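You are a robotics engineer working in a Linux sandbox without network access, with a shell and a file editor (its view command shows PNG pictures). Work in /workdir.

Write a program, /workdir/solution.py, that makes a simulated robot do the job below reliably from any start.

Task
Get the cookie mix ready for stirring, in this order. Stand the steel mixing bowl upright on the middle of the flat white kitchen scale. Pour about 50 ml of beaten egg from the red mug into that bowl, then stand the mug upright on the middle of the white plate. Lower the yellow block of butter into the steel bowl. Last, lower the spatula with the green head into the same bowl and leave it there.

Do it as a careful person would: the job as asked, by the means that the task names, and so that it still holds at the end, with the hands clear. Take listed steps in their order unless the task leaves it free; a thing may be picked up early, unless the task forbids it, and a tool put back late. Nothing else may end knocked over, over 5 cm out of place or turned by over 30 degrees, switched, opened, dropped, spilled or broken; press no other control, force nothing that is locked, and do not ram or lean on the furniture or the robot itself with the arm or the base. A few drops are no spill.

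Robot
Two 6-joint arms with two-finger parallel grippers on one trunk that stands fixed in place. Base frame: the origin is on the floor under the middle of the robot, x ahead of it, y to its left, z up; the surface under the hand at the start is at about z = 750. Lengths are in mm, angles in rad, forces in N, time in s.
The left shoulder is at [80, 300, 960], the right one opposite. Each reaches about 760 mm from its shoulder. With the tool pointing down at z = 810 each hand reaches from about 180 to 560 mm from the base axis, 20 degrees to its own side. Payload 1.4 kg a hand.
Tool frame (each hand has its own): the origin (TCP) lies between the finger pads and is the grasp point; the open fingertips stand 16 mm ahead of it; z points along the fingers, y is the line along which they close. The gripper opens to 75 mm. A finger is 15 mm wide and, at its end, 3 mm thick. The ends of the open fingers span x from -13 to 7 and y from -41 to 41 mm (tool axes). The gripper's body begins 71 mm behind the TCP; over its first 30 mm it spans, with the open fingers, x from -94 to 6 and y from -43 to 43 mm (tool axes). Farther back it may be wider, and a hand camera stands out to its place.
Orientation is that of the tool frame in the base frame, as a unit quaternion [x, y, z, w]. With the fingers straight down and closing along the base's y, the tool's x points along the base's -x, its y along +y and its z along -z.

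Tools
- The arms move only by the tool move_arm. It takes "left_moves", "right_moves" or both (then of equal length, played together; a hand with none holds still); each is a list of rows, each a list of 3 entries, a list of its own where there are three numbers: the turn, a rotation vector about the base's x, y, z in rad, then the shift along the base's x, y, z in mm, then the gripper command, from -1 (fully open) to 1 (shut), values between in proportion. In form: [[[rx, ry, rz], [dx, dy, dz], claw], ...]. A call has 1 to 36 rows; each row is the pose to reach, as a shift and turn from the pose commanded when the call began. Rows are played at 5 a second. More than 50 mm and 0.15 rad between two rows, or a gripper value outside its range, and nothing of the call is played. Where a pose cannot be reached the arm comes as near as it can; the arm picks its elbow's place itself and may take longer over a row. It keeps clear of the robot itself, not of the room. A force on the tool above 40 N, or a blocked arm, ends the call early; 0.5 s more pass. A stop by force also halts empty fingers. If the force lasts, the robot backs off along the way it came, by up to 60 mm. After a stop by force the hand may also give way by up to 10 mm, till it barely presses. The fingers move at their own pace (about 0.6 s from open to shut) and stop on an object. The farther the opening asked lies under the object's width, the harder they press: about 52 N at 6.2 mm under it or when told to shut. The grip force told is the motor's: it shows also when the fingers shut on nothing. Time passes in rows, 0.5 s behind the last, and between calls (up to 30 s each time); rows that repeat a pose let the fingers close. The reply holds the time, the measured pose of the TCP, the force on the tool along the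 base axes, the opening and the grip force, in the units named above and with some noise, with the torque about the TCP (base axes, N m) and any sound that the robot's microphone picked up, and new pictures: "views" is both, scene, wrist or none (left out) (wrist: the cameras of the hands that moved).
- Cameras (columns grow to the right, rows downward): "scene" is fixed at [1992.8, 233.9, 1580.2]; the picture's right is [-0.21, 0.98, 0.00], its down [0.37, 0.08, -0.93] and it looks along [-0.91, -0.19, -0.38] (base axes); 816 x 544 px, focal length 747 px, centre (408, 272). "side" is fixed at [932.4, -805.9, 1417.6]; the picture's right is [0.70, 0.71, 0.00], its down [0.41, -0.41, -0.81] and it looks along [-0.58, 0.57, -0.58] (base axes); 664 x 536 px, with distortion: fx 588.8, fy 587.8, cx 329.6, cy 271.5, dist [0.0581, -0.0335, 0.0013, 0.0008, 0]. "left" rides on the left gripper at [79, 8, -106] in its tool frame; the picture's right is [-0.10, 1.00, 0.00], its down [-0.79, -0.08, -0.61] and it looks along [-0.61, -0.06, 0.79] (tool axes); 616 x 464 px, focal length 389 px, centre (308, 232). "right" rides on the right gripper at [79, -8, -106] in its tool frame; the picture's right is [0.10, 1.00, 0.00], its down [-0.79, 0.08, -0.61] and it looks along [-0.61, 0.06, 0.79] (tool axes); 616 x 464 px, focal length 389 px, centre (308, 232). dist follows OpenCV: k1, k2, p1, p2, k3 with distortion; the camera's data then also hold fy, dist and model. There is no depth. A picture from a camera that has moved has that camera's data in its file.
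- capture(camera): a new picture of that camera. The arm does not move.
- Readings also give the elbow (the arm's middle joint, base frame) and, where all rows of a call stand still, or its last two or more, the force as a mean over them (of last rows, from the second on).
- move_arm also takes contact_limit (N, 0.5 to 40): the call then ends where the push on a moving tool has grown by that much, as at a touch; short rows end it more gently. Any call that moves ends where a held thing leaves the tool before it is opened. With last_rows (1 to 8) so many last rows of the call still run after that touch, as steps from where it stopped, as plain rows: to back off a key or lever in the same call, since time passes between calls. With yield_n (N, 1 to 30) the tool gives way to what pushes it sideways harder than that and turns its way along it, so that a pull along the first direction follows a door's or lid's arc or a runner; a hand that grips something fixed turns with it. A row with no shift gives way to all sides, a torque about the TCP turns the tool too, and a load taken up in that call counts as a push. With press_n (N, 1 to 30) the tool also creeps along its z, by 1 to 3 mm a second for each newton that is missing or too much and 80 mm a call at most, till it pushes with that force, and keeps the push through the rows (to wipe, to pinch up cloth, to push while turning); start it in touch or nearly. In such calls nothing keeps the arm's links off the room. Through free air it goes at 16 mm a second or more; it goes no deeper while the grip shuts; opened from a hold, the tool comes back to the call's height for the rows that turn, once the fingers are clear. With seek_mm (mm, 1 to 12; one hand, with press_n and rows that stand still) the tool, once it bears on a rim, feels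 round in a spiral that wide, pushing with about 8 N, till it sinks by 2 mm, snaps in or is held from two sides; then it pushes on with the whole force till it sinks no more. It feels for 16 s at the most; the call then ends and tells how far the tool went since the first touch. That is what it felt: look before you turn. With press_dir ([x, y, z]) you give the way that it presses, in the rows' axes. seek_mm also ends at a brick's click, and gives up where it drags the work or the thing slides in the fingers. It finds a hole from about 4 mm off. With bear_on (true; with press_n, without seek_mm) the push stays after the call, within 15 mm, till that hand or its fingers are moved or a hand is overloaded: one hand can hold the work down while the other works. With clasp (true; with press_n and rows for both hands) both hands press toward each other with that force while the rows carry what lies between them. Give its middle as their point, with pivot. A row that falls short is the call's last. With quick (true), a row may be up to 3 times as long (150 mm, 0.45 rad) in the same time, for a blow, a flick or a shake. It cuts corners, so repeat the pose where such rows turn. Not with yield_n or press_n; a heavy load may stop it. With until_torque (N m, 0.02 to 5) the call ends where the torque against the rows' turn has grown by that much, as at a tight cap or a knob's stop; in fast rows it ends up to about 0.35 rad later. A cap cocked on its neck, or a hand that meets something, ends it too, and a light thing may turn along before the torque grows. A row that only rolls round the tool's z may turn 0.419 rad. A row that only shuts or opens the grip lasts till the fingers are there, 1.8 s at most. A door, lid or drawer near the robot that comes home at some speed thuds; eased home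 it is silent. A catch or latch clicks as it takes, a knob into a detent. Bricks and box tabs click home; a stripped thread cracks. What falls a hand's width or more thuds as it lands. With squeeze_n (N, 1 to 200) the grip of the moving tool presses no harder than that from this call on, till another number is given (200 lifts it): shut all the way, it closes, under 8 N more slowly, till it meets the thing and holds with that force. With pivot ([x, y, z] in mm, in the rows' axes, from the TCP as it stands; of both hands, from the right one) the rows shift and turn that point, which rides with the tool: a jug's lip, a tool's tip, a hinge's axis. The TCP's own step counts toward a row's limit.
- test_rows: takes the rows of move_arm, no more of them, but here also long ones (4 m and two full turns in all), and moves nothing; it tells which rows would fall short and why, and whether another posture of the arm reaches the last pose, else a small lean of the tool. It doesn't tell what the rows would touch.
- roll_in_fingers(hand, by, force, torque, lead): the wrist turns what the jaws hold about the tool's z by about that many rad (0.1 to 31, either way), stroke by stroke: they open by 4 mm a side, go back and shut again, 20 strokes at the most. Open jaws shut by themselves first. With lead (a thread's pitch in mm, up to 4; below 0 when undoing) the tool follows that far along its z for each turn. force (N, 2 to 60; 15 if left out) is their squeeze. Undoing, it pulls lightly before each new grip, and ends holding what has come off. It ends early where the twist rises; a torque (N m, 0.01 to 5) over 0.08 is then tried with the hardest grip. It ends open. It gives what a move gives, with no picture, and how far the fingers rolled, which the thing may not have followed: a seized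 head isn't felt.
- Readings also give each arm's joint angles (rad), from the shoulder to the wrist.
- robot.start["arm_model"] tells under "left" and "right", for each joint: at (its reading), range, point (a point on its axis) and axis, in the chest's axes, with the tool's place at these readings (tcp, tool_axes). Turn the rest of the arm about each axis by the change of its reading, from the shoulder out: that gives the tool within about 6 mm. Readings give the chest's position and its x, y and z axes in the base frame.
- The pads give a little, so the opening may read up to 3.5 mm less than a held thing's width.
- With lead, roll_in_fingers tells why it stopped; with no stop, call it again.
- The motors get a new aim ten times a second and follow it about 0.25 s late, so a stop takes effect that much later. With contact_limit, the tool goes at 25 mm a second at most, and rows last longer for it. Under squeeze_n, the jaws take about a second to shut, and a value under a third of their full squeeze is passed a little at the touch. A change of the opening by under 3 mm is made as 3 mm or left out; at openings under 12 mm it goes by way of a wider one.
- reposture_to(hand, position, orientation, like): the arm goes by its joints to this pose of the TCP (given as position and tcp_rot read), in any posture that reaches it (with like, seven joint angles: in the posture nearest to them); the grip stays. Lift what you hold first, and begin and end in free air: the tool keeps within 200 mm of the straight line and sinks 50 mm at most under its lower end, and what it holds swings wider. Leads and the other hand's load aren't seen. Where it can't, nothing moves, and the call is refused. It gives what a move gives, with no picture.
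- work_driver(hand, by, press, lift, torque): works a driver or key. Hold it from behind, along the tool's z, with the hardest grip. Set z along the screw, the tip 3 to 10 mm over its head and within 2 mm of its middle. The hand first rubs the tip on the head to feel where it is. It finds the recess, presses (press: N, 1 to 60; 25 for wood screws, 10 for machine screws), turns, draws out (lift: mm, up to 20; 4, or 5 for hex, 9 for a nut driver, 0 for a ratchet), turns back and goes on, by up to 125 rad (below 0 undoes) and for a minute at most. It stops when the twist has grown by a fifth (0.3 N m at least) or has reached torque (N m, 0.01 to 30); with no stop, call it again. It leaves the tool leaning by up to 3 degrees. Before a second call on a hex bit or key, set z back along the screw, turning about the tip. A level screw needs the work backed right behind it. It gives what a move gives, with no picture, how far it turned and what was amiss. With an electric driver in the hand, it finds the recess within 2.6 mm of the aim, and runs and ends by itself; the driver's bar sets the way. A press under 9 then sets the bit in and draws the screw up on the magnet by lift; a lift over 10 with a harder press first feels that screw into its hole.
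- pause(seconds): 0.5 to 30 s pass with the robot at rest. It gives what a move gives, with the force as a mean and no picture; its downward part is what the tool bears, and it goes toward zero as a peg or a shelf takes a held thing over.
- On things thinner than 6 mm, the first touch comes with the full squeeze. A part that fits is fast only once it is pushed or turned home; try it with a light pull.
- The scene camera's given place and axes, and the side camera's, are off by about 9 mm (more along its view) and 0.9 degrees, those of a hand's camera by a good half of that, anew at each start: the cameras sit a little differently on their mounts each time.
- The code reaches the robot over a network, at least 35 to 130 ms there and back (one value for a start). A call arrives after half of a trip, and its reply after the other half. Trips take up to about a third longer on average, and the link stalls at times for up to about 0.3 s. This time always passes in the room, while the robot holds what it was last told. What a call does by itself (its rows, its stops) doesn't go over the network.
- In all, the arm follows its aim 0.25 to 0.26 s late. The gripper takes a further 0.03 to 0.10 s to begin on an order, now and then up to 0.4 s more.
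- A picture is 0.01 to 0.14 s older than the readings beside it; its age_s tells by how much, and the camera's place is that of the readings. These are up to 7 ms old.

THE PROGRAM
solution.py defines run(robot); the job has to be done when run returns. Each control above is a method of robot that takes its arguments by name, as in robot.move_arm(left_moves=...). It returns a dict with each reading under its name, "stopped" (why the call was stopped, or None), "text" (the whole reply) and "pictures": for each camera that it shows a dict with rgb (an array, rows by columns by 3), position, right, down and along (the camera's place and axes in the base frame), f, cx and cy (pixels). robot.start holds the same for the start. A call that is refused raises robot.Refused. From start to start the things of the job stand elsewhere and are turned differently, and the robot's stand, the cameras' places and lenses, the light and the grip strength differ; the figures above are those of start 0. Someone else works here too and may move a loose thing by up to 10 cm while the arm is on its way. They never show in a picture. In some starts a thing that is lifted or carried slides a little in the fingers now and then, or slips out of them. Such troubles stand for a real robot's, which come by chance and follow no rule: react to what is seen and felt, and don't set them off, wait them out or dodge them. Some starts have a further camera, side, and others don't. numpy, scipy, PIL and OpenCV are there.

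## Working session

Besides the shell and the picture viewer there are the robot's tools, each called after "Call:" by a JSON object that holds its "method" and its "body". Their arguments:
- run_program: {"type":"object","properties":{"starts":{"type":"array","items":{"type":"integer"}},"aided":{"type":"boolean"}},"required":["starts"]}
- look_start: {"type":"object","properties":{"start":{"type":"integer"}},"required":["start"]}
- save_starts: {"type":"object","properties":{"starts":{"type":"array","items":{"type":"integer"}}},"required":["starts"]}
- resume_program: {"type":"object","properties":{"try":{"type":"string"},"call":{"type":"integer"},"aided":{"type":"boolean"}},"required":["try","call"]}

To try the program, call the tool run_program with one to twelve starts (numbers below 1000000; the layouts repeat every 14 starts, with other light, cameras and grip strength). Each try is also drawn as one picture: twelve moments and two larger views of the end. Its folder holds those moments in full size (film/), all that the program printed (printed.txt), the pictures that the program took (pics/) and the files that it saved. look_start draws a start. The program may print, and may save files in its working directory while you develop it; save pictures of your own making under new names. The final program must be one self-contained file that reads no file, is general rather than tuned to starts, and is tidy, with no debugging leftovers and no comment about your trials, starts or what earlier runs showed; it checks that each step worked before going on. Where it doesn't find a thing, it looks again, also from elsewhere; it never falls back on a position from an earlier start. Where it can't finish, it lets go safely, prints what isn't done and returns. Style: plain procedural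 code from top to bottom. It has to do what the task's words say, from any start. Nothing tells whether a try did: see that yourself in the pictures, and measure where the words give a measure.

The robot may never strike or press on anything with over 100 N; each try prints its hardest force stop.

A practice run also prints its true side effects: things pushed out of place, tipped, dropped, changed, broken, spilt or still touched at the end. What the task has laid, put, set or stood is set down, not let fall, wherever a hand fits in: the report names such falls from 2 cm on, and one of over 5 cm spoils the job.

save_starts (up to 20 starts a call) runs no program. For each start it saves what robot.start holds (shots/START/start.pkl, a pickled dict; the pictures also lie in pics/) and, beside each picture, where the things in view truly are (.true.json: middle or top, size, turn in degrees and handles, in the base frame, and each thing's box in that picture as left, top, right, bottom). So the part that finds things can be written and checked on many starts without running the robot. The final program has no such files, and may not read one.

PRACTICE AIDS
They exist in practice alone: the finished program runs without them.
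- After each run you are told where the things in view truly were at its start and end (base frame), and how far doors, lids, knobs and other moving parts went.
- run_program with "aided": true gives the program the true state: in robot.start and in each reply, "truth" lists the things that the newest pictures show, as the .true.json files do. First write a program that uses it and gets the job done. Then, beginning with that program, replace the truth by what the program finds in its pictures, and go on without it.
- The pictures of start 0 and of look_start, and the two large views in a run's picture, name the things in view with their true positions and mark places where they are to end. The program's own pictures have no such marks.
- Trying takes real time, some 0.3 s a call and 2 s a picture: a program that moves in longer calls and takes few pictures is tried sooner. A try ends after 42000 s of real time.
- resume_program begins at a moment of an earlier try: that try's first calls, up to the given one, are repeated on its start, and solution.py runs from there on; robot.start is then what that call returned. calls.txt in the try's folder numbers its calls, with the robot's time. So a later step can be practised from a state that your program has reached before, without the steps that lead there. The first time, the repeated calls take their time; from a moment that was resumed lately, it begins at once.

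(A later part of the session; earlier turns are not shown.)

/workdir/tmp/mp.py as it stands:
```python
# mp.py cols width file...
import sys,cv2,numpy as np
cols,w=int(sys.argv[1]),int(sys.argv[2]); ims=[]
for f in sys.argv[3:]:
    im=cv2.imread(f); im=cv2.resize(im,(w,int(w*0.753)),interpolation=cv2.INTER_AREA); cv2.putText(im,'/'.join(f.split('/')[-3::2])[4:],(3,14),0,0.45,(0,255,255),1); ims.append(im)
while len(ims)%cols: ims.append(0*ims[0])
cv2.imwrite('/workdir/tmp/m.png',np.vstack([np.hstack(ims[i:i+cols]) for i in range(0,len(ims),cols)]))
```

```bash
cd /workdir && cat src/p4_handling.py
```

```text
# ---------------------------------------------------------------- taking and setting down

# For each thing: the hand, the fingers' opening before and after, where the straight approach begins, how far the
# fingers reach past its top, the height of carrying, the least and greatest width, its weight and its middle.
TAKING = {
    "bowl": SimpleNamespace(hand="left", opening=42, leaving=42, approach=85, depth=32, cruise=870,
                            widths=(3, 22), weight=9.0, middle=(0, 0, 35)),
    "mug": SimpleNamespace(hand="right", opening=32, leaving=32, approach=85, depth=30, cruise=985,
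                           widths=(1.5, 18), weight=3.5, middle=(3, 0, 40)),
    "butter": SimpleNamespace(hand="left", opening=72, leaving=68, approach=100, depth=30, cruise=930,
                              widths=(45, 60), weight=2.0, middle=(0, 0, 18)),
    "spatula": SimpleNamespace(hand="left", opening=65, leaving=36, approach=100, depth=14, cruise=930,
                               widths=(8, 24), weight=0.6, middle=(-55, 0, 6)),
}


def rim_pinch(azimuth, side, radius, height, inward=0.0, along=0.0):
    """A grip across a round wall, in the thing's frame; side tells which finger is outside."""
    tool = spin((0, 1, 0), inward) @ tool_down((0, 0, 0), -90 * side)
    return spin(UP, azimuth) @ pose((radius, 0, height)) @ tool @ pose((along, 0, 0))


def backed(tool, distance):
    return tool @ pose((0, 0, -distance))


def awkwardness(S, hand, tool):
    """A cost for turning the hand away from its arm's direction."""
    return abs(wrapped(bearing(-tool[:3, 0]) - bearing(tool[:3, 3] - S.arms[hand].points[0]))) / 10


def room_for(S, name, tool):
    """How far the opened hand stays from everything else on its way to a grip of a thing."""
    points = hand_points(TAKING[name].opening)
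    return clearance(S, np.vstack([carry(backed(tool, back), points) for back in (0, 25, 50, 80)]), [name])


def best_grip(S, name, grips):
    """Of some grips with their costs, the cheapest that the arm reaches, counting nearness to other things."""
    way, thing = TAKING[name], where(S, name)
    rooms = [room_for(S, name, thing @ grip) for _, grip in grips]
    wanted = 13 + 6 * S.wariness
    rated = [(cost + awkwardness(S, way.hand, thing @ grip) + 3 * max(22 - room, 0) + 8 * max(wanted - room, 0), grip)
             for room, (cost, grip) in zip(rooms, grips) if room > -8]
    for _, grip in sorted(rated, key=lambda entry: entry[0]):
        if reachable(S, way.hand, thing @ grip, backed(thing @ grip, way.approach)):
            return grip
    raise GiveUp(f"the hand does not get at the {name}")


def withdraw(S, hand):
    """Draws the parted fingers back along themselves; they open fully with the next move."""
    move(S, hand, *[eased(S, hand, backed(true_tool(S, hand), back)) for back in (35, 75)], step=20)
    S.arms[hand].claw = OPEN


def unmoved(S, view, name, seen):
    """Tells whether a thing is still where it was seen. Failing twice to make it out at one place is put down to the view."""
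    if observe(S, view, name, 0.15):
        say('   unmoved', gap(seen, where(S, name)))
        return gap(seen, where(S, name)) < 12 and seen[:3, 0] @ where(S, name)[:3, 0] > 0.95
    say('   UNSEEN', name)
    before, S.unseen = S.unseen, seen
    return before is not None and gap(before, seen) < 8


def close_in(S, hand, tool):
    """Moves the last stretch to a grip. Tells whether nothing was in the way; if something was, later grips keep more room."""
    stopped = move(S, hand, tool, step=8, contact_limit=12 + S.wariness)
    if stopped or -np.dot(S.reply[hand + "_contact_force"], tool[:3, 2]) > 7 + S.wariness:
        say('   OBSTRUCTED')
        S.wariness += 1
        return False
    settle(S, hand, tool, within=2.5, degrees=2, tries=2)
    return True


def pinch_softly(S, hand, width):
    """Closes slowly, a little farther each time, till the pads press enough to lift a soft thing but not to dent it."""
    for _ in range(8):
        set_claw(S, hand, claw_for(width + 7))
        opening = set_claw(S, hand, claw_for(width), SOFT_SQUEEZE)
        lacking = SOFT_SQUEEZE - S.reply[hand + "_grasp_force"]
        if lacking < 1.5:
            return opening
        width = min(width, opening - lacking / PAD_STIFFNESS)
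    return 0.0


def take(S, name, grips):
    """Closes in on a thing that was just looked at, looking again on the way, and grips it. Tells whether it is held."""
    way, hand = TAKING[name], TAKING[name].hand
    seen, grip = where(S, name), best_grip(S, name, grips(S))
    travel(S, hand, backed(seen @ grip, way.approach))
    if not unmoved(S, snapshot(S, hand), name, seen):
        return False
    tool = where(S, name) @ grip
    S.arms[hand].claw = claw_for(way.opening)
    if not move(S, hand, backed(tool, way.approach - 15), backed(tool, way.depth + 12), step=15):
        settle(S, hand, backed(tool, way.depth + 12))
        if unmoved(S, snapshot(S, hand), name, seen) and close_in(S, hand, where(S, name) @ grip):
            tool, S.arms[hand].command = true_tool(S, hand), read_tool(S.reply, hand)
            width = pinch_softly(S, hand, BUTTER[1] + 1) if name == "butter" else set_claw(S, hand, SHUT)
            if way.widths[0] < width < way.widths[1]:
                S.held[name], S.arms[hand].gripped = (hand, inverse(tool) @ where(S, name)), way.widths[0]
                return True
            set_claw(S, hand, claw_for(way.opening))
    withdraw(S, hand)
    return False


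def tool_for(S, name, target):
    """The tool's pose that puts a held thing at a pose."""
    return target @ inverse(S.held[name][1])


def levelled(matrix):
    """The pose stood upright by the least turn about its origin."""
    axis = np.cross(matrix[:3, 2], UP)
    return pose(matrix[:3, 3], turn(unit(axis) * np.radians(lean(matrix))) @ matrix[:3, :3])


def lift(S, name, height):
    """Raises a thing that was just gripped, first drawing it out from under the bowl's rim."""
    way, (hand, grip), start = TAKING[name], S.held[name], where(S, name)
    S.arms[hand].load = (way.weight, carry(grip, way.middle))
    tool, away = true_tool(S, hand), np.zeros(3)
    if name != "bowl":
        bowl = where(S, "bowl")[:3, 3]
        points = np.vstack([carry(start, BODIES[name]), carry(tool, hand_points(S.reply[hand + "_width"]))])
        offsets = (points[points[:, 2] < bowl[2] + BOWL_HEIGHT + 10] - bowl) * (1, 1, 0)
        nearest = offsets[np.linalg.norm(offsets, axis=1).argmin()]
        away = unit(nearest) * max(BOWL_RADIUS + 18 - np.linalg.norm(nearest), 0)
    S.sources[name] = shifted(start, away)
    stations = [shifted(tool, UP * 10 + away * 0.4), shifted(tool, UP * 25 + away), shifted(tool, UP * height + away)]
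    gently = dict(step=3 if name == "butter" else 14, sweep=2.5)
    if move(S, hand, *stations, **gently):  # the robot stops when a thing squares itself between the fingers
        move(S, hand, *stations[1:], **gently)


def best_place(S, name, places):
    """Of some poses for a held thing with their costs, the cheapest that the arm reaches."""
    hand = S.held[name][0]
    for _, place in sorted(places, key=lambda entry: entry[0] + 2 * awkwardness(S, hand, tool_for(S, name, entry[1]))):
        tool = tool_for(S, name, place)
        if reachable(S, hand, shifted(tool, UP * 15), tool):
            return place
    raise GiveUp(f"the arm does not reach the place for the {name}")


def hover(S, name, target, camera):
    """Brings a held thing level to a point, looking how it sits in the fingers. Returns the last view."""
    hand = S.held[name][0]
    for _ in range(3):
        view = snapshot(S, camera)
        observe_held(S, view, name)
        thing = where(S, name)
        if np.linalg.norm(thing[:3, 3] - target) < 5 and lean(thing) < 2.5:
            break
        move(S, hand, tool_for(S, name, levelled(pose(target, thing[:3, :3]))), step=10, sweep=2.5, hold=2)
    return view


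def set_down(S, name, place, press=6):
    """Lowers a held thing from above its place and lets it go."""
    hand, above = S.held[name][0], shifted(place, UP * 12)
    move(S, hand, tool_for(S, name, above), step=12, sweep=2.5)
    settle(S, hand, tool_for(S, name, above), within=3, degrees=1.5)
    for _ in range(2 if name in ("bowl", "mug") else 1):
        if where(S, name)[2, 3] > place[2, 3] + 1.5:
            move(S, hand, tool_for(S, name, shifted(place, -UP * press)), step=6, sweep=2)
    release(S, name)


def over_bowl(S, matrix):
    return gap(matrix, where(S, "bowl")) < BOWL_RADIUS - 10


def release(S, name):
    """Opens the fingers, draws them back and notes where the thing should now rest."""
    hand = S.held[name][0]
    S.arms[hand].gripped = 0.0
    unload(S, hand)
    thing = where(S, name)
    del S.held[name]
    base, reach, height = {"bowl": ("scale", 90, PAN[2]), "mug": ("plate", 55, PLATE_FLOOR)}.get(name, (None, 0, 0))
    S.supports[name] = height if base in S.references and gap(thing, where(S, base)) < reach else 0.0
    in_bowl = base is None and over_bowl(S, thing)
    assume(S, name, thing if in_bowl else standing(thing[:3, 3], bearing(thing[:3, 0]), S.supports[name]))
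    set_claw(S, hand, claw_for(TAKING[name].leaving))
    withdraw(S, hand)


def put_back(S, name):
    """Sets a held thing down where it was lifted from."""
    hand = S.held[name][0]
    if S.arms[hand].load is None:
        return release(S, name)
    travel(S, hand, tool_for(S, name, shifted(S.sources[name], UP * 36)), cruise=TAKING[name].cruise, step=20, sweep=4)
    set_down(S, name, S.sources[name])
```

```bash
cd /workdir && sed -n 180,235p runs/035_start31019/calls.txt | tr '\n' ';'; ls runs/035_start31019/pics | tr '\n' ' '; cat > solution.py <<'E'
def run(robot):
    s = robot.start
    print({k: s[k] for k in s if k.startswith('left') or k in ('time_s','stopped')})
E
sed -n '/^def set_claw/,/^def settle/p;/^SOFT_SQ/p;/PAD_STIFF.*=/p' src/p3_motion.py; cat src/p3_motion.py
```

```text
180 244.7 s move_arm;181 248.1 s move_arm;182 251.9 s move_arm;183 252.2 s capture;184 254.5 s move_arm;185 256.3 s move_arm;186 257.9 s move_arm;187 259.0 s move_arm;188 260.2 s move_arm;189 262.2 s move_arm;190 264.8 s move_arm;191 264.9 s capture;192 267.6 s move_arm;193 269.9 s move_arm;194 270.0 s capture;195 274.0 s move_arm;196 274.1 s capture;197 277.7 s move_arm;198 277.8 s capture;199 281.9 s move_arm;200 282.0 s capture;201 284.3 s move_arm;202 284.4 s capture;203 287.3 s move_arm;204 288.5 s move_arm;205 289.9 s move_arm;206 291.1 s move_arm;207 292.3 s move_arm;208 293.4 s move_arm;209 294.4 s move_arm;210 295.6 s move_arm;211 296.9 s move_arm;212 298.1 s move_arm;213 299.3 s move_arm;214 300.6 s move_arm;215 301.9 s move_arm;216 305.3 s move_arm;217 308.8 s move_arm;218 312.5 s move_arm;219 312.6 s capture;220 315.3 s move_arm;221 317.1 s move_arm;222 318.1 s move_arm;223 319.3 s move_arm;224 321.4 s move_arm;225 323.8 s move_arm;226 323.9 s capture;227 327.0 s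 move_arm;228 329.3 s move_arm;229 329.5 s capture;230 332.5 s move_arm;231 332.6 s capture;232 334.9 s move_arm;233 336.0 s move_arm;234 337.0 s move_arm;235 337.1 s capture;000_left.json 000_left.png 000_right.json 000_right.png 000_scene.json 000_scene.png 000_side.json 000_side.png 003_right.json 003_right.png 006_right.json 006_right.png 008_right.json 008_right.png 011_right.json 011_right.png 013_right.json 013_right.png 017_left.json 017_left.png 020_left.json 020_left.png 022_left.json 022_left.png 025_left.json 025_left.png 030_left.json 030_left.png 032_left.json 032_left.png 035_left.json 035_left.png 060_left.json 060_left.png 063_left.json 063_left.png 069_left.json 069_left.png 075_right.json 075_right.png 078_right.json 078_right.png 080_right.json 080_right.png 083_right.json 083_right.png 085_right.json 085_right.png 088_right.json 088_right.png 099_left.json 099_left.png 103_right.json 103_right.png 105_right.json 105_right.png 108_right.json 108_right.png 110_right.json 110_right.png 116_left.json 116_left.png 118_left.json 118_left.png 120_left.json 120_left.png 122_left.json 122_left.png 125_right.json 125_right.png 129_left.json 129_left.png 130_right.json 130_right.png 134_left.json 134_left.png 137_left.json 137_left.png 141_left.json 141_left.png 144_left.json 144_left.png 147_left.json 147_left.png 151_left.json 151_left.png 154_left.json 154_left.png 157_left.json 157_left.png 160_left.json 160_left.png 163_left.json 163_left.png 165_left.json 165_left.png 167_left.json 167_left.png 169_left.json 169_left.png 171_left.json 171_left.png 174_left.json 174_left.png 177_left.json 177_left.png 179_left.json 179_left.png 181_left.json 181_left.png 183_left.json 183_left.png 185_left.json 185_left.png 188_left.json 188_left.png 191_left.json 191_left.png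 193_left.json 193_left.png 195_left.json 195_left.png 197_left.json 197_left.png 199_left.json 199_left.png 203_left.json 203_left.png 205_left.json 205_left.png 207_left.json 207_left.png 209_left.json 209_left.png 215_right.json 215_right.png 224_right.json 224_right.png 227_left.json 227_left.png 229_left.json 229_left.png 232_left.json 232_left.png 234_left.json 234_left.png 236_left.json 236_left.png 255_left.json 255_left.png 262_left.json 262_left.png 266_left.json 266_left.png 268_left.json 268_left.png 272_left.json 272_left.png 279_left.json 279_left.png 287_left.json 287_left.png 291_left.json 291_left.png 294_right.json 294_right.png SOFT_SQUEEZE, FULL_SQUEEZE, PAD_STIFFNESS = 6, 200, 3.5
SOFT_SQUEEZE, FULL_SQUEEZE, PAD_STIFFNESS = 6, 200, 3.5
def set_claw(S, hand, claw, squeeze=FULL_SQUEEZE):
    S.arms[hand].claw = claw
    S.reply = S.robot.move_arm(**{hand + "_moves": [[[0, 0, 0], [0, 0, 0], claw]] * 2}, squeeze_n=squeeze)
    return S.reply[hand + "_width"]


# ---------------------------------------------------------------- looking

SWEEP = [(380, 450, 760), (350, 270, 760), (380, 90, 760), (540, 200, 800), (260, 400, 760), (260, 150, 760),
         (500, 400, 780), (380, 600, 760), (520, 20, 800), (220, 550, 760), (200, 280, 760), (350, -60, 760)]
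VIEW_DISTANCE = {"scale": 330, "plate": 330, "bowl": 320, "mug": 230, "butter": 280, "spatula": 280}


def snapshot(S, hand):
    reply, arm = S.robot.capture(camera=hand), S.arms[hand]
    if not arm.calibrated and S.reply[hand + "_width"] > 74:
        arm.stills = arm.stills[-2:] + [reply["pictures"][hand]["rgb"]]
        if len(arm.stills) == 3:
            fit_mount(S, hand)
    return view_of(S, hand, reply)


def apart(points, others):
    return np.linalg.norm(points[:, None] - others, axis=2).min()


def other_hand(S, hand):
    return carry(true_tool(S, OTHER[hand]), hand_points(S.reply[OTHER[hand] + "_width"]))


def viewpoints(S, hand, point, distance, tilts=(-10, 0, 10, 20, 30)):
    """Tool poses that show a point above the fingertips, the steepest views first."""
    arm, found = S.arms[hand], []
    ahead, other = bearing(np.subtract(point, arm.points[0])), other_hand(S, hand)
    ray = arm.mount[:3, :3] @ unit((0, -0.3, 1))
    for swing in (0, -30, 30, -60, 60, -90, 90):
        for tilt in tilts:
            axes = tool_down((0, 0, 0), ahead + swing)[:3, :3] @ spin((0, 1, 0), -tilt)[:3, :3]
            tool = pose(point - axes @ (ray * distance + arm.mount[:3, 3]), axes)
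            points = carry(tool, hand_points(75))
            if points[:, 2].min() > 885 and clearance(S, points) > 25 and apart(points, other) > 90:
                found.append((tilt + abs(swing) / 6, swing, tool))
    used = []
    for _, swing, tool in sorted(found, key=lambda entry: entry[0]):
        if swing not in used and solve_joints(S, hand, tool)[1] > 0.1:
            used.append(swing)
            yield tool


def look(S, hand, tool, names):
    """Takes a picture from a pose and updates the things that it shows."""
    travel(S, hand, tool)
    view = snapshot(S, hand)
    return [name for name in names if name not in S.held and observe(S, view, name)]


def sight(S, name):
    """The point of a thing that a camera is aimed at."""
    return where(S, name)[:3, 3] + UP * FACES[name][0]


def survey(S, hand, wanted, others=(), least=0):
    """Sweeps a hand's half of the table till the wanted things are found, noting others too. Tells whether they are."""
    side = 1 if hand == "left" else -1
    for count, (x, y, z) in enumerate(SWEEP, 1):
        for tool in islice(viewpoints(S, hand, np.array([x, side * y, z]), 340), 1):
            look(S, hand, tool, [name for name in THINGS if name in wanted or name in others])
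        if count >= least and all(name in S.references for name in wanted):
            return True
    return False


def look_closely(S, hand, name, *others):
    """Looks at a thing where it was last seen, from several sides if need be, and at others that are in view."""
    for farther, skip in ((0, 0), (60, 0), (30, 1), (30, 2)):
        for tool in islice(viewpoints(S, hand, sight(S, name), VIEW_DISTANCE[name] + farther), skip, skip + 1):
            if name in look(S, hand, tool, [name, *others]) and (name != "mug" or S.handle_score > 0):
                return True
    return False


def find_again(S, hand, name, *others):
    """Searches the table for a thing with each free hand in turn. Tells whether it is found."""
    for searcher in sorted(HANDS, key=lambda other: other != hand):
        if searcher not in [holder for holder, _ in S.held.values()]:
            S.references.pop(name, None)
            if searcher != hand:
                park(S, hand)
            found = survey(S, searcher, [name])
            if searcher != hand:
                park(S, searcher)
            if found and look_closely(S, hand, name, *others):
                return True
    return False


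def locate(S, hand, name, *others):
    """Makes sure where a thing is. If it is nowhere to be seen, its last place is kept as one to stay clear of."""
    last = S.references[name]
    try:
        if not (look_closely(S, hand, name, *others) or find_again(S, hand, name, *others)):
            raise GiveUp(f"the {name} was not found")
    finally:
        S.references.setdefault(name, last)
# ---------------------------------------------------------------- moving

CRUISE = 930.0
STIFFNESS = np.array([80.0, 80.0, 80.0, 10.0, 10.0, 10.0])
OPEN, SHUT = -1.0, 1.0
SOFT_SQUEEZE, FULL_SQUEEZE, PAD_STIFFNESS = 6, 200, 3.5
PARKED = {"left": tool_down((300, 420, 990), 10), "right": tool_down((300, -420, 990), -10)}

# Points in the tool frame of a shut finger's edges, and of the gripper's body, the wrist, the camera and its stalk.
FINGER_EDGES = np.array([(x, np.interp(z, (-76, -57, -28, 16), (26, 24, 12, 3)), z) for z in np.linspace(-76, 16, 13)
                         for x in np.linspace(7, np.interp(z, (-76, -57, 16), (-90, -81, -10)), 3 + int(-z / 25))])
HAND = np.array([(x, y, z) for x in (6, -19, -44, -69, -94) for y in (-47, -23, 0, 23, 47) for z in (-71, -100)]
                + [point for z in (-130, -170) for point in ring(38, z, -44, count=8)]
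                + [(x, y, z) for x in (72, 104) for y in (-20, 20) for z in (-100, -132)] + [(30, 0, -112), (55, 0, -112)], float)


def claw_for(width):
    return 1 - 2 * width / 75


def hand_points(width):
    return np.vstack([finger_points(FINGER_EDGES, side, width) for side in (-1, 1)] + [HAND])


def box_distance(points, low, high):
    beyond = np.maximum(np.subtract(low, points), np.subtract(points, high))
    return np.linalg.norm(np.maximum(beyond, 0), axis=1) + np.minimum(beyond.max(axis=1), 0)


def bowl_wall(heights):
    return np.interp(heights, [0, 10, 25, 50, 75, 92, 95, 101], [58, 76, 91, 103, 109, 111, 117, 117])


def clearance(S, points, ignore=()):
    """The least distance of some points from the robot's shelf and the known things."""
    distances = [box_distance(points, (-100, -400, 840), (150, 400, 925))]
    for name in set(S.references) - set(S.held) - set(ignore):
        local = carry(inverse(where(S, name)), points)
        rounded = np.c_[np.linalg.norm(local[:, :2], axis=1), 0 * local[:, 1], local[:, 2]]
        if name == "bowl":
            rounded[:, 0] -= bowl_wall(local[:, 2])
            distances.append(box_distance(rounded, (-500, -500, 0), (0, 500, BOWL_HEIGHT)))
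        elif name == "mug":
            distances.append(box_distance(rounded, (-500, -500, 0), (MUG_RADIUS, 500, MUG_HEIGHT)))
            distances.append(box_distance(local, (0, -8, 20), (77, 8, 86)))
        elif name == "plate":
            distances.append(box_distance(rounded, (-500, -500, 0), (100, 500, 22)))
        elif name == "spatula":
            distances.append(box_distance(local, (SPATULA_END, -11, 0), (0, 11, 13)))
            distances.append(box_distance(local, (-54, -27, 0), (SPATULA_TIP, 27, 11)))
        else:
            corners = OUTLINES[name][0][0]
            distances.append(box_distance(local, (*corners.min(axis=0)[:2], 0), corners.max(axis=0)))
    return np.min(distances)


def shifted(matrix, shift):
    return pose(matrix[:3, 3] + shift, matrix[:3, :3])


def between(a, b, part):
    return pose(a[:3, 3] + part * (b[:3, 3] - a[:3, 3]), turn(part * turn_vector(b @ inverse(a))) @ a[:3, :3])


def reachable(S, hand, *tools):
    joints = None
    for tool in tools:
        joints, room = solve_joints(S, hand, tool, joints)
        if room < 0.09:
            return False
    return True


def eased(S, hand, tool):
    """A pose in free air, with the fingers swung away from the shoulder by as much as the wrist needs."""
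    axis = np.cross(tool[:3, 3] - S.arms[hand].points[0], UP)
    choices = [spin(axis, degrees, tool[:3, 3]) @ tool for degrees in range(0, 36, 5)]
    return next((choice for choice in choices if reachable(S, hand, choice)), tool)


def play(S, hand, origin, poses, hold=1, **options):
    """Leads a hand's command as from one pose through the others. Returns why it was stopped, or None."""
    arm = S.arms[hand]
    for part in np.array_split(np.arange(len(poses)), 1 + len(poses) // 21):
        rows = [[turn_vector(poses[i] @ inverse(origin)).tolist(), (poses[i][:3, 3] - origin[:3, 3]).tolist(), arm.claw]
                for i in part]
        S.reply = S.robot.move_arm(**{hand + "_moves": rows + rows[-1:] * hold * int(part[-1] == len(poses) - 1)}, **options)
        arm.command, origin = nudged(arm.command, np.r_[rows[-1][0], rows[-1][1]]), poses[part[-1]]
        if S.reply["stopped"]:
            arm.command = read_tool(S.reply, hand)
            break
    if arm.gripped and (S.reply[hand + "_width"] < arm.gripped or S.reply[hand + "_grasp_force"] < 1):
        raise Slipped
    return S.reply["stopped"]


def aim(arm, joints, load):
    """The command at which the soft joints come to some readings under a load (newtons, point in the tool frame)."""
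    tool, links = forward(arm, joints)
    if load is None:
        return tool
    torques = [np.cross(carry(tool, load[1]) - point, -UP * load[0]) @ axis / 1000 for point, axis, _ in links]
    return forward(arm, joints - np.divide(torques, STIFFNESS))[0]


def paced(poses, step, sweep):
    """Rows along a line of poses, at most step mm and sweep degrees apart, gentler at both ends."""
    effort = [max(distance_of(a, b) / step, angle_of(a, b) / sweep, 1e-6) for a, b in zip(poses, poses[1:])]
    marks = np.r_[0, np.cumsum(effort)]
    count = int(np.ceil(marks[-1])) + 2 * (marks[-1] > 1)
    pace = np.minimum(np.minimum(np.arange(count) + 1, count - np.arange(count)) / 3, 1)
    places = np.interp(np.cumsum(pace) / pace.sum() * marks[-1], marks, np.arange(len(poses)))
    legs = np.minimum(places.astype(int), len(poses) - 2)
    return [between(poses[leg], poses[leg + 1], place - leg) for leg, place in zip(legs, places)]


def move(S, hand, *targets, origin=None, step=35, sweep=7.5, hold=1, **options):
    """Moves the true tool in straight lines through some poses, counting from where it is or from an earlier target."""
    arm, joints = S.arms[hand], read_joints(S.reply, hand)
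    poses = [aim(arm, joints if origin is None else solve_joints(S, hand, origin, joints)[0], arm.borne)]
    for target in targets:
        joints = solve_joints(S, hand, target, joints)[0]
        poses.append(aim(arm, joints, arm.load))
    arm.borne = arm.load
    return play(S, hand, poses[0], paced(poses, step, sweep), hold, **options)


def settle(S, hand, target, within=2.0, degrees=1.0, tries=3):
    """Takes out what the soft joints have left of a move."""
    for _ in range(tries):
        tool = true_tool(S, hand)
        if distance_of(tool, target) < within and angle_of(tool, target) < degrees:
            return
        move(S, hand, between(tool, target, 0.8))


def travel(S, hand, target, cruise=CRUISE, step=42, sweep=8.0):
    """Goes to a pose by way of the joints, above everything on the table."""
    arm = S.arms[hand]
    S.cover[SLOTS[hand], SLOTS[hand]] += arm.drift
    for _ in range(3):
        over = [eased(S, hand, shifted(end, UP * (cruise - end[2, 3]))) if end[2, 3] < cruise else end
                for end in (true_tool(S, hand), target)]
        first = solve_joints(S, hand, over[0], read_joints(S.reply, hand))[0]
        last = solve_joints(S, hand, over[1])[0]
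        poses = [aim(arm, read_joints(S.reply, hand), arm.borne)]
        for part in np.linspace(0, 1, 13):
            way = aim(arm, first + part * (last - first), arm.load)
            poses.append(shifted(way, UP * max(cruise - 15 - way[2, 3], 0)))
        poses.append(aim(arm, solve_joints(S, hand, target, last)[0], arm.load))
        arm.borne = arm.load
        if not play(S, hand, poses[0], paced(poses, step, sweep), hold=2):
            return
        cruise += 30
    raise GiveUp(f"the {hand} arm is held up")


def park(S, hand):
    travel(S, hand, PARKED[hand])


def unload(S, hand):
    """Lets the command back to where the tool is, so that the arm does not spring when the fingers open."""
    arm = S.arms[hand]
    arm.load = arm.borne = None
    play(S, hand, arm.command, paced([arm.command, read_tool(S.reply, hand)], 14, 2.5))


def set_claw(S, hand, claw, squeeze=FULL_SQUEEZE):
    S.arms[hand].claw = claw
    S.reply = S.robot.move_arm(**{hand + "_moves": [[[0, 0, 0], [0, 0, 0], claw]] * 2}, squeeze_n=squeeze)
    return S.reply[hand + "_width"]


# ---------------------------------------------------------------- looking

SWEEP = [(380, 450, 760), (350, 270, 760), (380, 90, 760), (540, 200, 800), (260, 400, 760), (260, 150, 760),
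         (500, 400, 780), (380, 600, 760), (520, 20, 800), (220, 550, 760), (200, 280, 760), (350, -60, 760)]
VIEW_DISTANCE = {"scale": 330, "plate": 330, "bowl": 320, "mug": 230, "butter": 280, "spatula": 280}


def snapshot(S, hand):
    reply, arm = S.robot.capture(camera=hand), S.arms[hand]
    if not arm.calibrated and S.reply[hand + "_width"] > 74:
        arm.stills = arm.stills[-2:] + [reply["pictures"][hand]["rgb"]]
        if len(arm.stills) == 3:
            fit_mount(S, hand)
    return view_of(S, hand, reply)


def apart(points, others):
    return np.linalg.norm(points[:, None] - others, axis=2).min()


def other_hand(S, hand):
    return carry(true_tool(S, OTHER[hand]), hand_points(S.reply[OTHER[hand] + "_width"]))


def viewpoints(S, hand, point, distance, tilts=(-10, 0, 10, 20, 30)):
    """Tool poses that show a point above the fingertips, the steepest views first."""
    arm, found = S.arms[hand], []
    ahead, other = bearing(np.subtract(point, arm.points[0])), other_hand(S, hand)
    ray = arm.mount[:3, :3] @ unit((0, -0.3, 1))
    for swing in (0, -30, 30, -60, 60, -90, 90):
        for tilt in tilts:
            axes = tool_down((0, 0, 0), ahead + swing)[:3, :3] @ spin((0, 1, 0), -tilt)[:3, :3]
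            tool = pose(point - axes @ (ray * distance + arm.mount[:3, 3]), axes)
            points = carry(tool, hand_points(75))
            if points[:, 2].min() > 885 and clearance(S, points) > 25 and apart(points, other) > 90:
                found.append((tilt + abs(swing) / 6, swing, tool))
    used = []
    for _, swing, tool in sorted(found, key=lambda entry: entry[0]):
        if swing not in used and solve_joints(S, hand, tool)[1] > 0.1:
            used.append(swing)
            yield tool


def look(S, hand, tool, names):
    """Takes a picture from a pose and updates the things that it shows."""
    travel(S, hand, tool)
    view = snapshot(S, hand)
    return [name for name in names if name not in S.held and observe(S, view, name)]


def sight(S, name):
    """The point of a thing that a camera is aimed at."""
    return where(S, name)[:3, 3] + UP * FACES[name][0]


def survey(S, hand, wanted, others=(), least=0):
    """Sweeps a hand's half of the table till the wanted things are found, noting others too. Tells whether they are."""
    side = 1 if hand == "left" else -1
    for count, (x, y, z) in enumerate(SWEEP, 1):
        for tool in islice(viewpoints(S, hand, np.array([x, side * y, z]), 340), 1):
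            look(S, hand, tool, [name for name in THINGS if name in wanted or name in others])
        if count >= least and all(name in S.references for name in wanted):
            return True
    return False


def look_closely(S, hand, name, *others):
    """Looks at a thing where it was last seen, from several sides if need be, and at others that are in view."""
    for farther, skip in ((0, 0), (60, 0), (30, 1), (30, 2)):
        for tool in islice(viewpoints(S, hand, sight(S, name), VIEW_DISTANCE[name] + farther), skip, skip + 1):
            if name in look(S, hand, tool, [name, *others]) and (name != "mug" or S.handle_score > 0):
                return True
    return False


def find_again(S, hand, name, *others):
    """Searches the table for a thing with each free hand in turn. Tells whether it is found."""
    for searcher in sorted(HANDS, key=lambda other: other != hand):
        if searcher not in [holder for holder, _ in S.held.values()]:
            S.references.pop(name, None)
            if searcher != hand:
                park(S, hand)
            found = survey(S, searcher, [name])
            if searcher != hand:
                park(S, searcher)
            if found and look_closely(S, hand, name, *others):
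                return True
    return False


def locate(S, hand, name, *others):
    """Makes sure where a thing is. If it is nowhere to be seen, its last place is kept as one to stay clear of."""
    last = S.references[name]
    try:
        if not (look_closely(S, hand, name, *others) or find_again(S, hand, name, *others)):
            raise GiveUp(f"the {name} was not found")
    finally:
        S.references.setdefault(name, last)
```

Call:
{"method": "resume_program", "body": {"try": "035_start31019", "call": 47, "aided": true}}

```text
start 31019: the program ran to its end; ended at 79 s after 0 calls; force stops 0; side effects: butter broken; picture: runs/036_start31019/film.png
truly, at the start (base frame, mm): steel mixing bowl middle [520.0, 200.0, 801.0], turned -90.0 degrees; kitchen scale pan top [348.0, 50.0, 768.0], turned -90.0 degrees; mug middle [299.0, -165.0, 797.0], turned -106.0 degrees; side plate middle [302.0, -405.0, 761.0], turned 118.0 degrees; butter middle [308.0, 226.0, 768.0], turned 13.0 degrees; silicone spatula middle [349.0, 452.0, 756.0], turned 52.0 degrees; lid middle [520.0, 420.0, 853.0], turned -80.0 degrees; choc spread jar middle [520.0, 420.0, 805.0], turned -80.0 degrees; kitchen scale middle [330.0, 50.0, 759.0], turned -90.0 degrees; checked tea towel middle [629.0, -157.0, 752.0], its own corners [[570.0, -345.0, 751.0], [569.0, -344.0, 753.0], [824.0, -185.0, 753.0], [825.0, -186.0, 751.0]], 51% lying open; wooden spoon middle [630.0, -425.0, 758.0], turned 2.0 degrees; kitchen scale tare button middle [244.0, -5.0, 769.0], slid to -0.0 (shut 0.0, open 2.0); salt drum lid middle [764.0, 305.0, 928.0], turned -65.0 degrees; salt drum middle [764.0, 305.0, 840.0], turned -65.0 degrees; teaspoon middle [300.0,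 700.0, 757.0], turned -90.0 degrees; tablespoon middle [760.0, -356.0, 754.0], turned -174.0 degrees
truly, at the end (base frame, mm): steel mixing bowl middle [520.0, 200.0, 801.0], turned -90.0 degrees; kitchen scale pan top [348.0, 50.0, 768.0], turned -90.0 degrees; mug middle [299.0, -165.0, 797.0], turned -106.0 degrees; side plate middle [302.0, -405.0, 761.0], turned 118.0 degrees; butter middle [291.0, 270.0, 768.0], turned 53.0 degrees; silicone spatula middle [349.0, 452.0, 756.0], turned 52.0 degrees; lid middle [520.0, 420.0, 853.0], turned -80.0 degrees; choc spread jar middle [520.0, 420.0, 805.0], turned -80.0 degrees; kitchen scale middle [330.0, 50.0, 759.0], turned -90.0 degrees; salt drum lid middle [764.0, 305.0, 928.0], turned -65.0 degrees; kitchen scale tare button middle [244.0, -5.0, 769.0], slid to -0.0 (shut 0.0, open 2.0); salt drum middle [764.0, 305.0, 840.0], turned -65.0 degrees; wooden spoon middle [630.0, -425.0, 758.0], turned 2.0 degrees
truly, parts that move: kitchen scale tare button slides from 0 (shut) to 2 (open) mm: -0 at the start, -0 to -0 on the way, -0 at the end; dial turns from 0 (shut) to 355 (open) degrees: 0 at the start, 0 to 0 on the way, 0 at the end
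{'stopped': None, 'time_s': 78.5, 'left_position': [425.5, 228.8, 1014.5], 'left_tcp_rot': [0.109, 0.981, -0.024, 0.156], 'left_contact_force': [-0.6, 1.1, 0.8], 'left_mean force': [0.31, 0.29, 0.2], 'left_moment': [0.01, 0.03, 0.01], 'left_width': 74.8, 'left_grasp_force': 0.0, 'left_joint angles': [0.185, 0.272, 0.0, 1.37, 1.185, 1.546, -0.031], 'left_elbow': [149.9, 283.0, 1213.8], "left joints allow a turn about the tool's z of": [2.094, -2.094]}
```

Call:
{"method": "resume_program", "body": {"try": "035_start31019", "call": 39, "aided": true}}

```text
start 31019: the program ran to its end; ended at 61 s after 0 calls; force stops 0; side effects: butter broken; picture: runs/037_start31019/film.png
truly, at the start (base frame, mm): steel mixing bowl middle [520.0, 200.0, 801.0], turned -90.0 degrees; kitchen scale pan top [348.0, 50.0, 768.0], turned -90.0 degrees; mug middle [299.0, -165.0, 797.0], turned -106.0 degrees; side plate middle [302.0, -405.0, 761.0], turned 118.0 degrees; butter middle [308.0, 226.0, 768.0], turned 13.0 degrees; silicone spatula middle [349.0, 452.0, 756.0], turned 52.0 degrees; lid middle [520.0, 420.0, 853.0], turned -80.0 degrees; choc spread jar middle [520.0, 420.0, 805.0], turned -80.0 degrees; kitchen scale middle [330.0, 50.0, 759.0], turned -90.0 degrees; checked tea towel middle [629.0, -157.0, 752.0], its own corners [[570.0, -345.0, 751.0], [569.0, -344.0, 753.0], [824.0, -185.0, 753.0], [825.0, -186.0, 751.0]], 51% lying open; wooden spoon middle [630.0, -425.0, 758.0], turned 2.0 degrees; kitchen scale tare button middle [244.0, -5.0, 769.0], slid to -0.0 (shut 0.0, open 2.0); salt drum lid middle [764.0, 305.0, 928.0], turned -65.0 degrees; salt drum middle [764.0, 305.0, 840.0], turned -65.0 degrees; teaspoon middle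 [300.0, 700.0, 757.0], turned -90.0 degrees; tablespoon middle [760.0, -356.0, 754.0], turned -174.0 degrees
truly, at the end (base frame, mm): steel mixing bowl middle [520.0, 200.0, 801.0], turned -90.0 degrees; kitchen scale pan top [348.0, 50.0, 768.0], turned -90.0 degrees; mug middle [299.0, -165.0, 797.0], turned -106.0 degrees; side plate middle [302.0, -405.0, 761.0], turned 118.0 degrees; butter middle [308.0, 227.0, 768.0], turned 13.0 degrees; silicone spatula middle [349.0, 452.0, 756.0], turned 52.0 degrees; kitchen scale middle [330.0, 50.0, 759.0], turned -90.0 degrees; kitchen scale tare button middle [244.0, -5.0, 769.0], slid to -0.0 (shut 0.0, open 2.0); choc spread jar middle [520.0, 420.0, 805.0], turned -80.0 degrees; lid middle [520.0, 420.0, 853.0], turned -80.0 degrees; wooden spoon middle [630.0, -425.0, 758.0], turned 2.0 degrees
truly, parts that move: kitchen scale tare button slides from 0 (shut) to 2 (open) mm: -0 at the start, -0 to -0 on the way, -0 at the end; dial turns from 0 (shut) to 355 (open) degrees: 0 at the start, 0 to 0 on the way, 0 at the end
{'stopped': 'stopped in row 2 (left hand): the held thing left the tool; the commanded pose is now the measured one', 'time_s': 60.5, 'left_position': [309.5, 228.0, 773.7], 'left_tcp_rot': [-0.119, 0.99, 0.015, 0.073], 'left_contact_force': [-2.4, 0.4, 0.5], 'left_mean force': [-0.27, -0.49, -0.11], 'left_moment': [0.0, -0.01, 0.09], 'left_width': 49.6, 'left_grasp_force': 6.3, 'left_joint angles': [0.255, 0.325, 0.0, 2.351, 0.34, 1.653, 0.487], 'left_elbow': [160.9, 274.0, 1209.8], "left joints allow a turn about the tool's z of": [2.793, -1.571]}
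```

```bash
cd /workdir && python3 tmp/mp.py 3 1500 runs/035_start31019/pics/030_left.png runs/035_start31019/pics/032_left.png runs/035_start31019/pics/035_left.png; cat dev/build.sh; cat tmp/body_d.py
```

```text
#!/bin/bash
cd /workdir
if [ -z "$1" ]; then cat src/p*.py > solution.py; else cat src/p*.py dev/rec.py $1 > solution.py; fi
python3 -c "import ast;ast.parse(open('solution.py').read())"
_run = run
def run(robot):
    _run(Rec(robot)); print('t', DEVS.reply['time_s'])
```

```bash
cd /workdir && cat > solution.py <<'E'
def run(robot):
    def show(tag, s):
        b=[t for t in s.get('truth',[]) if t['name']=='butter']
        print(tag, s['time_s'], s['left_position'], s['left_tcp_rot'], 'w', s['left_width'], 'f', s['left_grasp_force'], s['left_contact_force'], s['left_moment'], s['stopped'], b and (b[0]['centre'], b[0]['yaw']))
    show('start', robot.start)
    def claw(w, sq):
        r = robot.move_arm(left_moves=[[[0,0,0],[0,0,0],1-2*w/75]]*2, squeeze_n=sq); show(f'ask {w:.1f} sq {sq}', r); return r
    width = 56
    for _ in range(8):
        claw(width+7, 200); r = claw(width, 6)
        lacking = 6 - r['left_grasp_force']
        if lacking < 1.5: break
        width = min(width, r['left_width'] - lacking/3.5)
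E
```

```text
(no output)
```

Call:
{"method": "resume_program", "body": {"try": "035_start31019", "call": 31, "aided": true}}

```text
start 31019: the program ran to its end; ended at 71 s after 16 calls; force stops 0; side effects: butter broken; butter is still touched; picture: runs/038_start31019/film.png
truly, at the start (base frame, mm): steel mixing bowl middle [520.0, 200.0, 801.0], turned -90.0 degrees; kitchen scale pan top [348.0, 50.0, 768.0], turned -90.0 degrees; mug middle [299.0, -165.0, 797.0], turned -106.0 degrees; side plate middle [302.0, -405.0, 761.0], turned 118.0 degrees; butter middle [308.0, 226.0, 768.0], turned 13.0 degrees; silicone spatula middle [349.0, 452.0, 756.0], turned 52.0 degrees; lid middle [520.0, 420.0, 853.0], turned -80.0 degrees; choc spread jar middle [520.0, 420.0, 805.0], turned -80.0 degrees; kitchen scale middle [330.0, 50.0, 759.0], turned -90.0 degrees; checked tea towel middle [629.0, -157.0, 752.0], its own corners [[570.0, -345.0, 751.0], [569.0, -344.0, 753.0], [824.0, -185.0, 753.0], [825.0, -186.0, 751.0]], 51% lying open; wooden spoon middle [630.0, -425.0, 758.0], turned 2.0 degrees; kitchen scale tare button middle [244.0, -5.0, 769.0], slid to -0.0 (shut 0.0, open 2.0); salt drum lid middle [764.0, 305.0, 928.0], turned -65.0 degrees; salt drum middle [764.0, 305.0, 840.0], turned -65.0 degrees; teaspoon middle [300.0, 700.0, 757.0], turned -90.0 degrees; tablespoon middle [760.0, -356.0, 754.0], turned -174.0 degrees
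truly, at the end (base frame, mm): steel mixing bowl middle [520.0, 200.0, 801.0], turned -90.0 degrees; kitchen scale pan top [348.0, 50.0, 768.0], turned -90.0 degrees; mug middle [299.0, -165.0, 797.0], turned -106.0 degrees; side plate middle [302.0, -405.0, 761.0], turned 118.0 degrees; butter middle [308.0, 227.0, 768.0], turned 13.0 degrees; silicone spatula middle [349.0, 452.0, 756.0], turned 52.0 degrees; kitchen scale middle [330.0, 50.0, 759.0], turned -90.0 degrees; kitchen scale tare button middle [244.0, -5.0, 769.0], slid to -0.0 (shut 0.0, open 2.0); choc spread jar middle [520.0, 420.0, 805.0], turned -80.0 degrees; lid middle [520.0, 420.0, 853.0], turned -80.0 degrees; wooden spoon middle [630.0, -425.0, 758.0], turned 2.0 degrees
truly, parts that move: kitchen scale tare button slides from 0 (shut) to 2 (open) mm: -0 at the start, -0 to -0 on the way, -0 at the end; dial turns from 0 (shut) to 355 (open) degrees: 0 at the start, 0 to 0 on the way, 0 at the end

ask 63.0 sq 200 51.9 [309.3, 228.1, 773.7] [-0.118, 0.99, 0.016, 0.073] w 63.2 f 0.0 [-0.1, -0.3, 1.0] [-0.06, 0.0, 0.0] None ([308.0, 226.0, 768.0], 13.0)
ask 56.0 sq 6 53.1 [309.3, 228.3, 773.6] [-0.118, 0.99, 0.016, 0.073] w 57.1 f 0.0 [0.4, -0.7, 0.5] [-0.05, 0.0, 0.05] None ([308.0, 226.0, 768.0], 13.0)
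ask 62.4 sq 200 54.1 [309.2, 228.2, 773.6] [-0.118, 0.99, 0.016, 0.073] w 62.2 f 0.1 [0.4, -0.5, 0.9] [-0.04, 0.03, 0.03] None ([308.0, 226.0, 768.0], 13.0)
ask 55.4 sq 6 55.3 [309.3, 228.1, 773.6] [-0.118, 0.99, 0.016, 0.073] w 55.1 f 0.1 [1.2, 0.2, 1.1] [0.04, 0.03, -0.01] None ([308.0, 227.0, 768.0], 13.0)
ask 60.4 sq 200 56.5 [309.3, 228.1, 773.6] [-0.118, 0.99, 0.016, 0.073] w 60.2 f 0.0 [0.9, 0.2, 1.2] [-0.03, -0.03, 0.01] None ([308.0, 227.0, 768.0], 13.0)
ask 53.4 sq 6 57.8 [309.2, 228.2, 773.5] [-0.118, 0.99, 0.016, 0.073] w 53.7 f 2.5 [0.8, 0.0, 1.9] [0.05, 0.04, 0.04] None ([308.0, 227.0, 768.0], 13.0)
ask 59.7 sq 200 58.8 [309.1, 228.1, 773.5] [-0.118, 0.99, 0.016, 0.073] w 59.5 f 0.1 [0.6, -1.7, 1.6] [-0.03, 0.0, -0.05] None ([308.0, 227.0, 768.0], 13.0)
ask 52.7 sq 6 60.0 [309.1, 228.2, 773.4] [-0.118, 0.99, 0.016, 0.073] w 53.0 f 3.8 [0.5, -0.2, 1.1] [0.08, 0.08, -0.01] None ([308.0, 227.0, 768.0], 13.0)
ask 59.4 sq 200 61.2 [309.1, 228.4, 773.4] [-0.119, 0.99, 0.016, 0.073] w 59.2 f 0.1 [0.5, -0.6, 0.0] [-0.05, -0.01, 0.03] None ([308.0, 227.0, 768.0], 13.0)
ask 52.4 sq 6 63.0 [309.1, 228.3, 773.5] [-0.118, 0.99, 0.016, 0.073] w 52.0 f 0.1 [0.5, -0.8, 0.3] [-0.01, -0.02, 0.0] None ([308.0, 227.0, 768.0], 13.0)
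ask 57.3 sq 200 64.1 [309.0, 228.2, 773.5] [-0.118, 0.99, 0.016, 0.073] w 56.8 f 0.1 [1.1, -0.5, 0.5] [-0.04, 0.0, 0.03] None ([308.0, 227.0, 768.0], 13.0)
ask 50.3 sq 6 65.3 [309.0, 228.4, 773.4] [-0.117, 0.99, 0.016, 0.073] w 51.3 f 0.1 [-0.2, -0.4, 1.9] [-0.02, -0.03, 0.05] None ([308.0, 227.0, 768.0], 13.0)
ask 56.6 sq 200 66.4 [308.9, 228.2, 773.4] [-0.117, 0.99, 0.016, 0.073] w 56.4 f 0.0 [-1.3, -0.9, 1.4] [-0.01, -0.02, -0.05] None ([308.0, 227.0, 768.0], 13.0)
ask 49.6 sq 6 67.6 [308.9, 228.3, 773.4] [-0.117, 0.99, 0.016, 0.073] w 49.6 f 1.6 [-0.3, -0.5, 1.9] [0.01, 0.0, -0.01] None ([308.0, 227.0, 768.0], 13.0)
ask 55.3 sq 200 68.8 [308.9, 228.4, 773.3] [-0.117, 0.99, 0.016, 0.073] w 55.8 f 0.0 [-0.8, -1.4, 1.0] [-0.01, 0.03, -0.01] None ([308.0, 227.0, 768.0], 13.0)
ask 48.3 sq 6 70.5 [308.9, 228.3, 773.3] [-0.117, 0.99, 0.016, 0.073] w 47.9 f 4.7 [-0.2, -0.1, 1.3] [0.08, 0.07, -0.02] None ([308.0, 227.0, 768.0], 13.0)
```

View /workdir/tmp/m.png

```text
read_image /workdir/tmp/m.png failed: ret.returncode=1, ret.stderr=b'convert: the picture is 4500x1129 pixels; each side may be at most 4096\n'
```

```bash
cd /workdir; ls runs | tr '\n' ' '; for d in runs/01[7-9]_* runs/02[0-5]_* runs/027_* runs/029_* runs/030_*; do echo "== $d $(wc -l < $d/printed.txt) $(wc -l < $d/calls.txt)"; done
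```

```text
002_start0 003_start3 004_start0 004_start21 004_start4 004_start9 006_start6 006_start7 007_start5 007_start7 008_start3 009_start3 010_start3 011_start3 012_start3 012_start8 013_start0 013_start1 013_start11 013_start2 013_start5 013_start8 014_start5 015_start15 015_start18 015_start2 015_start20 015_start23 015_start25 016_start1001 016_start1004 016_start1006 016_start1007 016_start1008 016_start1011 016_start1013 016_start1016 017_start1007 018_start1007 019_start1007 020_start1011 021_start1011 022_start1011 023_start1011 024_start25 025_start1011 026_start2003 026_start2005 026_start2009 026_start2011 026_start2012 026_start2013 027_start25 028_start2006 028_start2011 028_start2013 029_start2013 030_start2013 031_start2006 031_start2013 031_start2025 032_start2017 032_start2027 032_start2041 032_start25 033_start31001 033_start31002 033_start31003 033_start31004 033_start31005 033_start31006 033_start31007 034_start31002 035_start31008 035_start31009 035_start31016 035_start31019 035_start31021 036_start31019 037_start31019 038_start31019 == runs/017_start1007 6 314
== runs/018_start1007 4 320
== runs/019_start1007 4 302
== runs/020_start1011 2 146
== runs/021_start1011 2 333
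== runs/022_start1011 7 331
== runs/023_start1011 5 357
== runs/024_start25 4 152
== runs/025_start1011 4 283
== runs/027_start25 9 120
== runs/029_start2013 13 55
== runs/030_start2013 5 194
```

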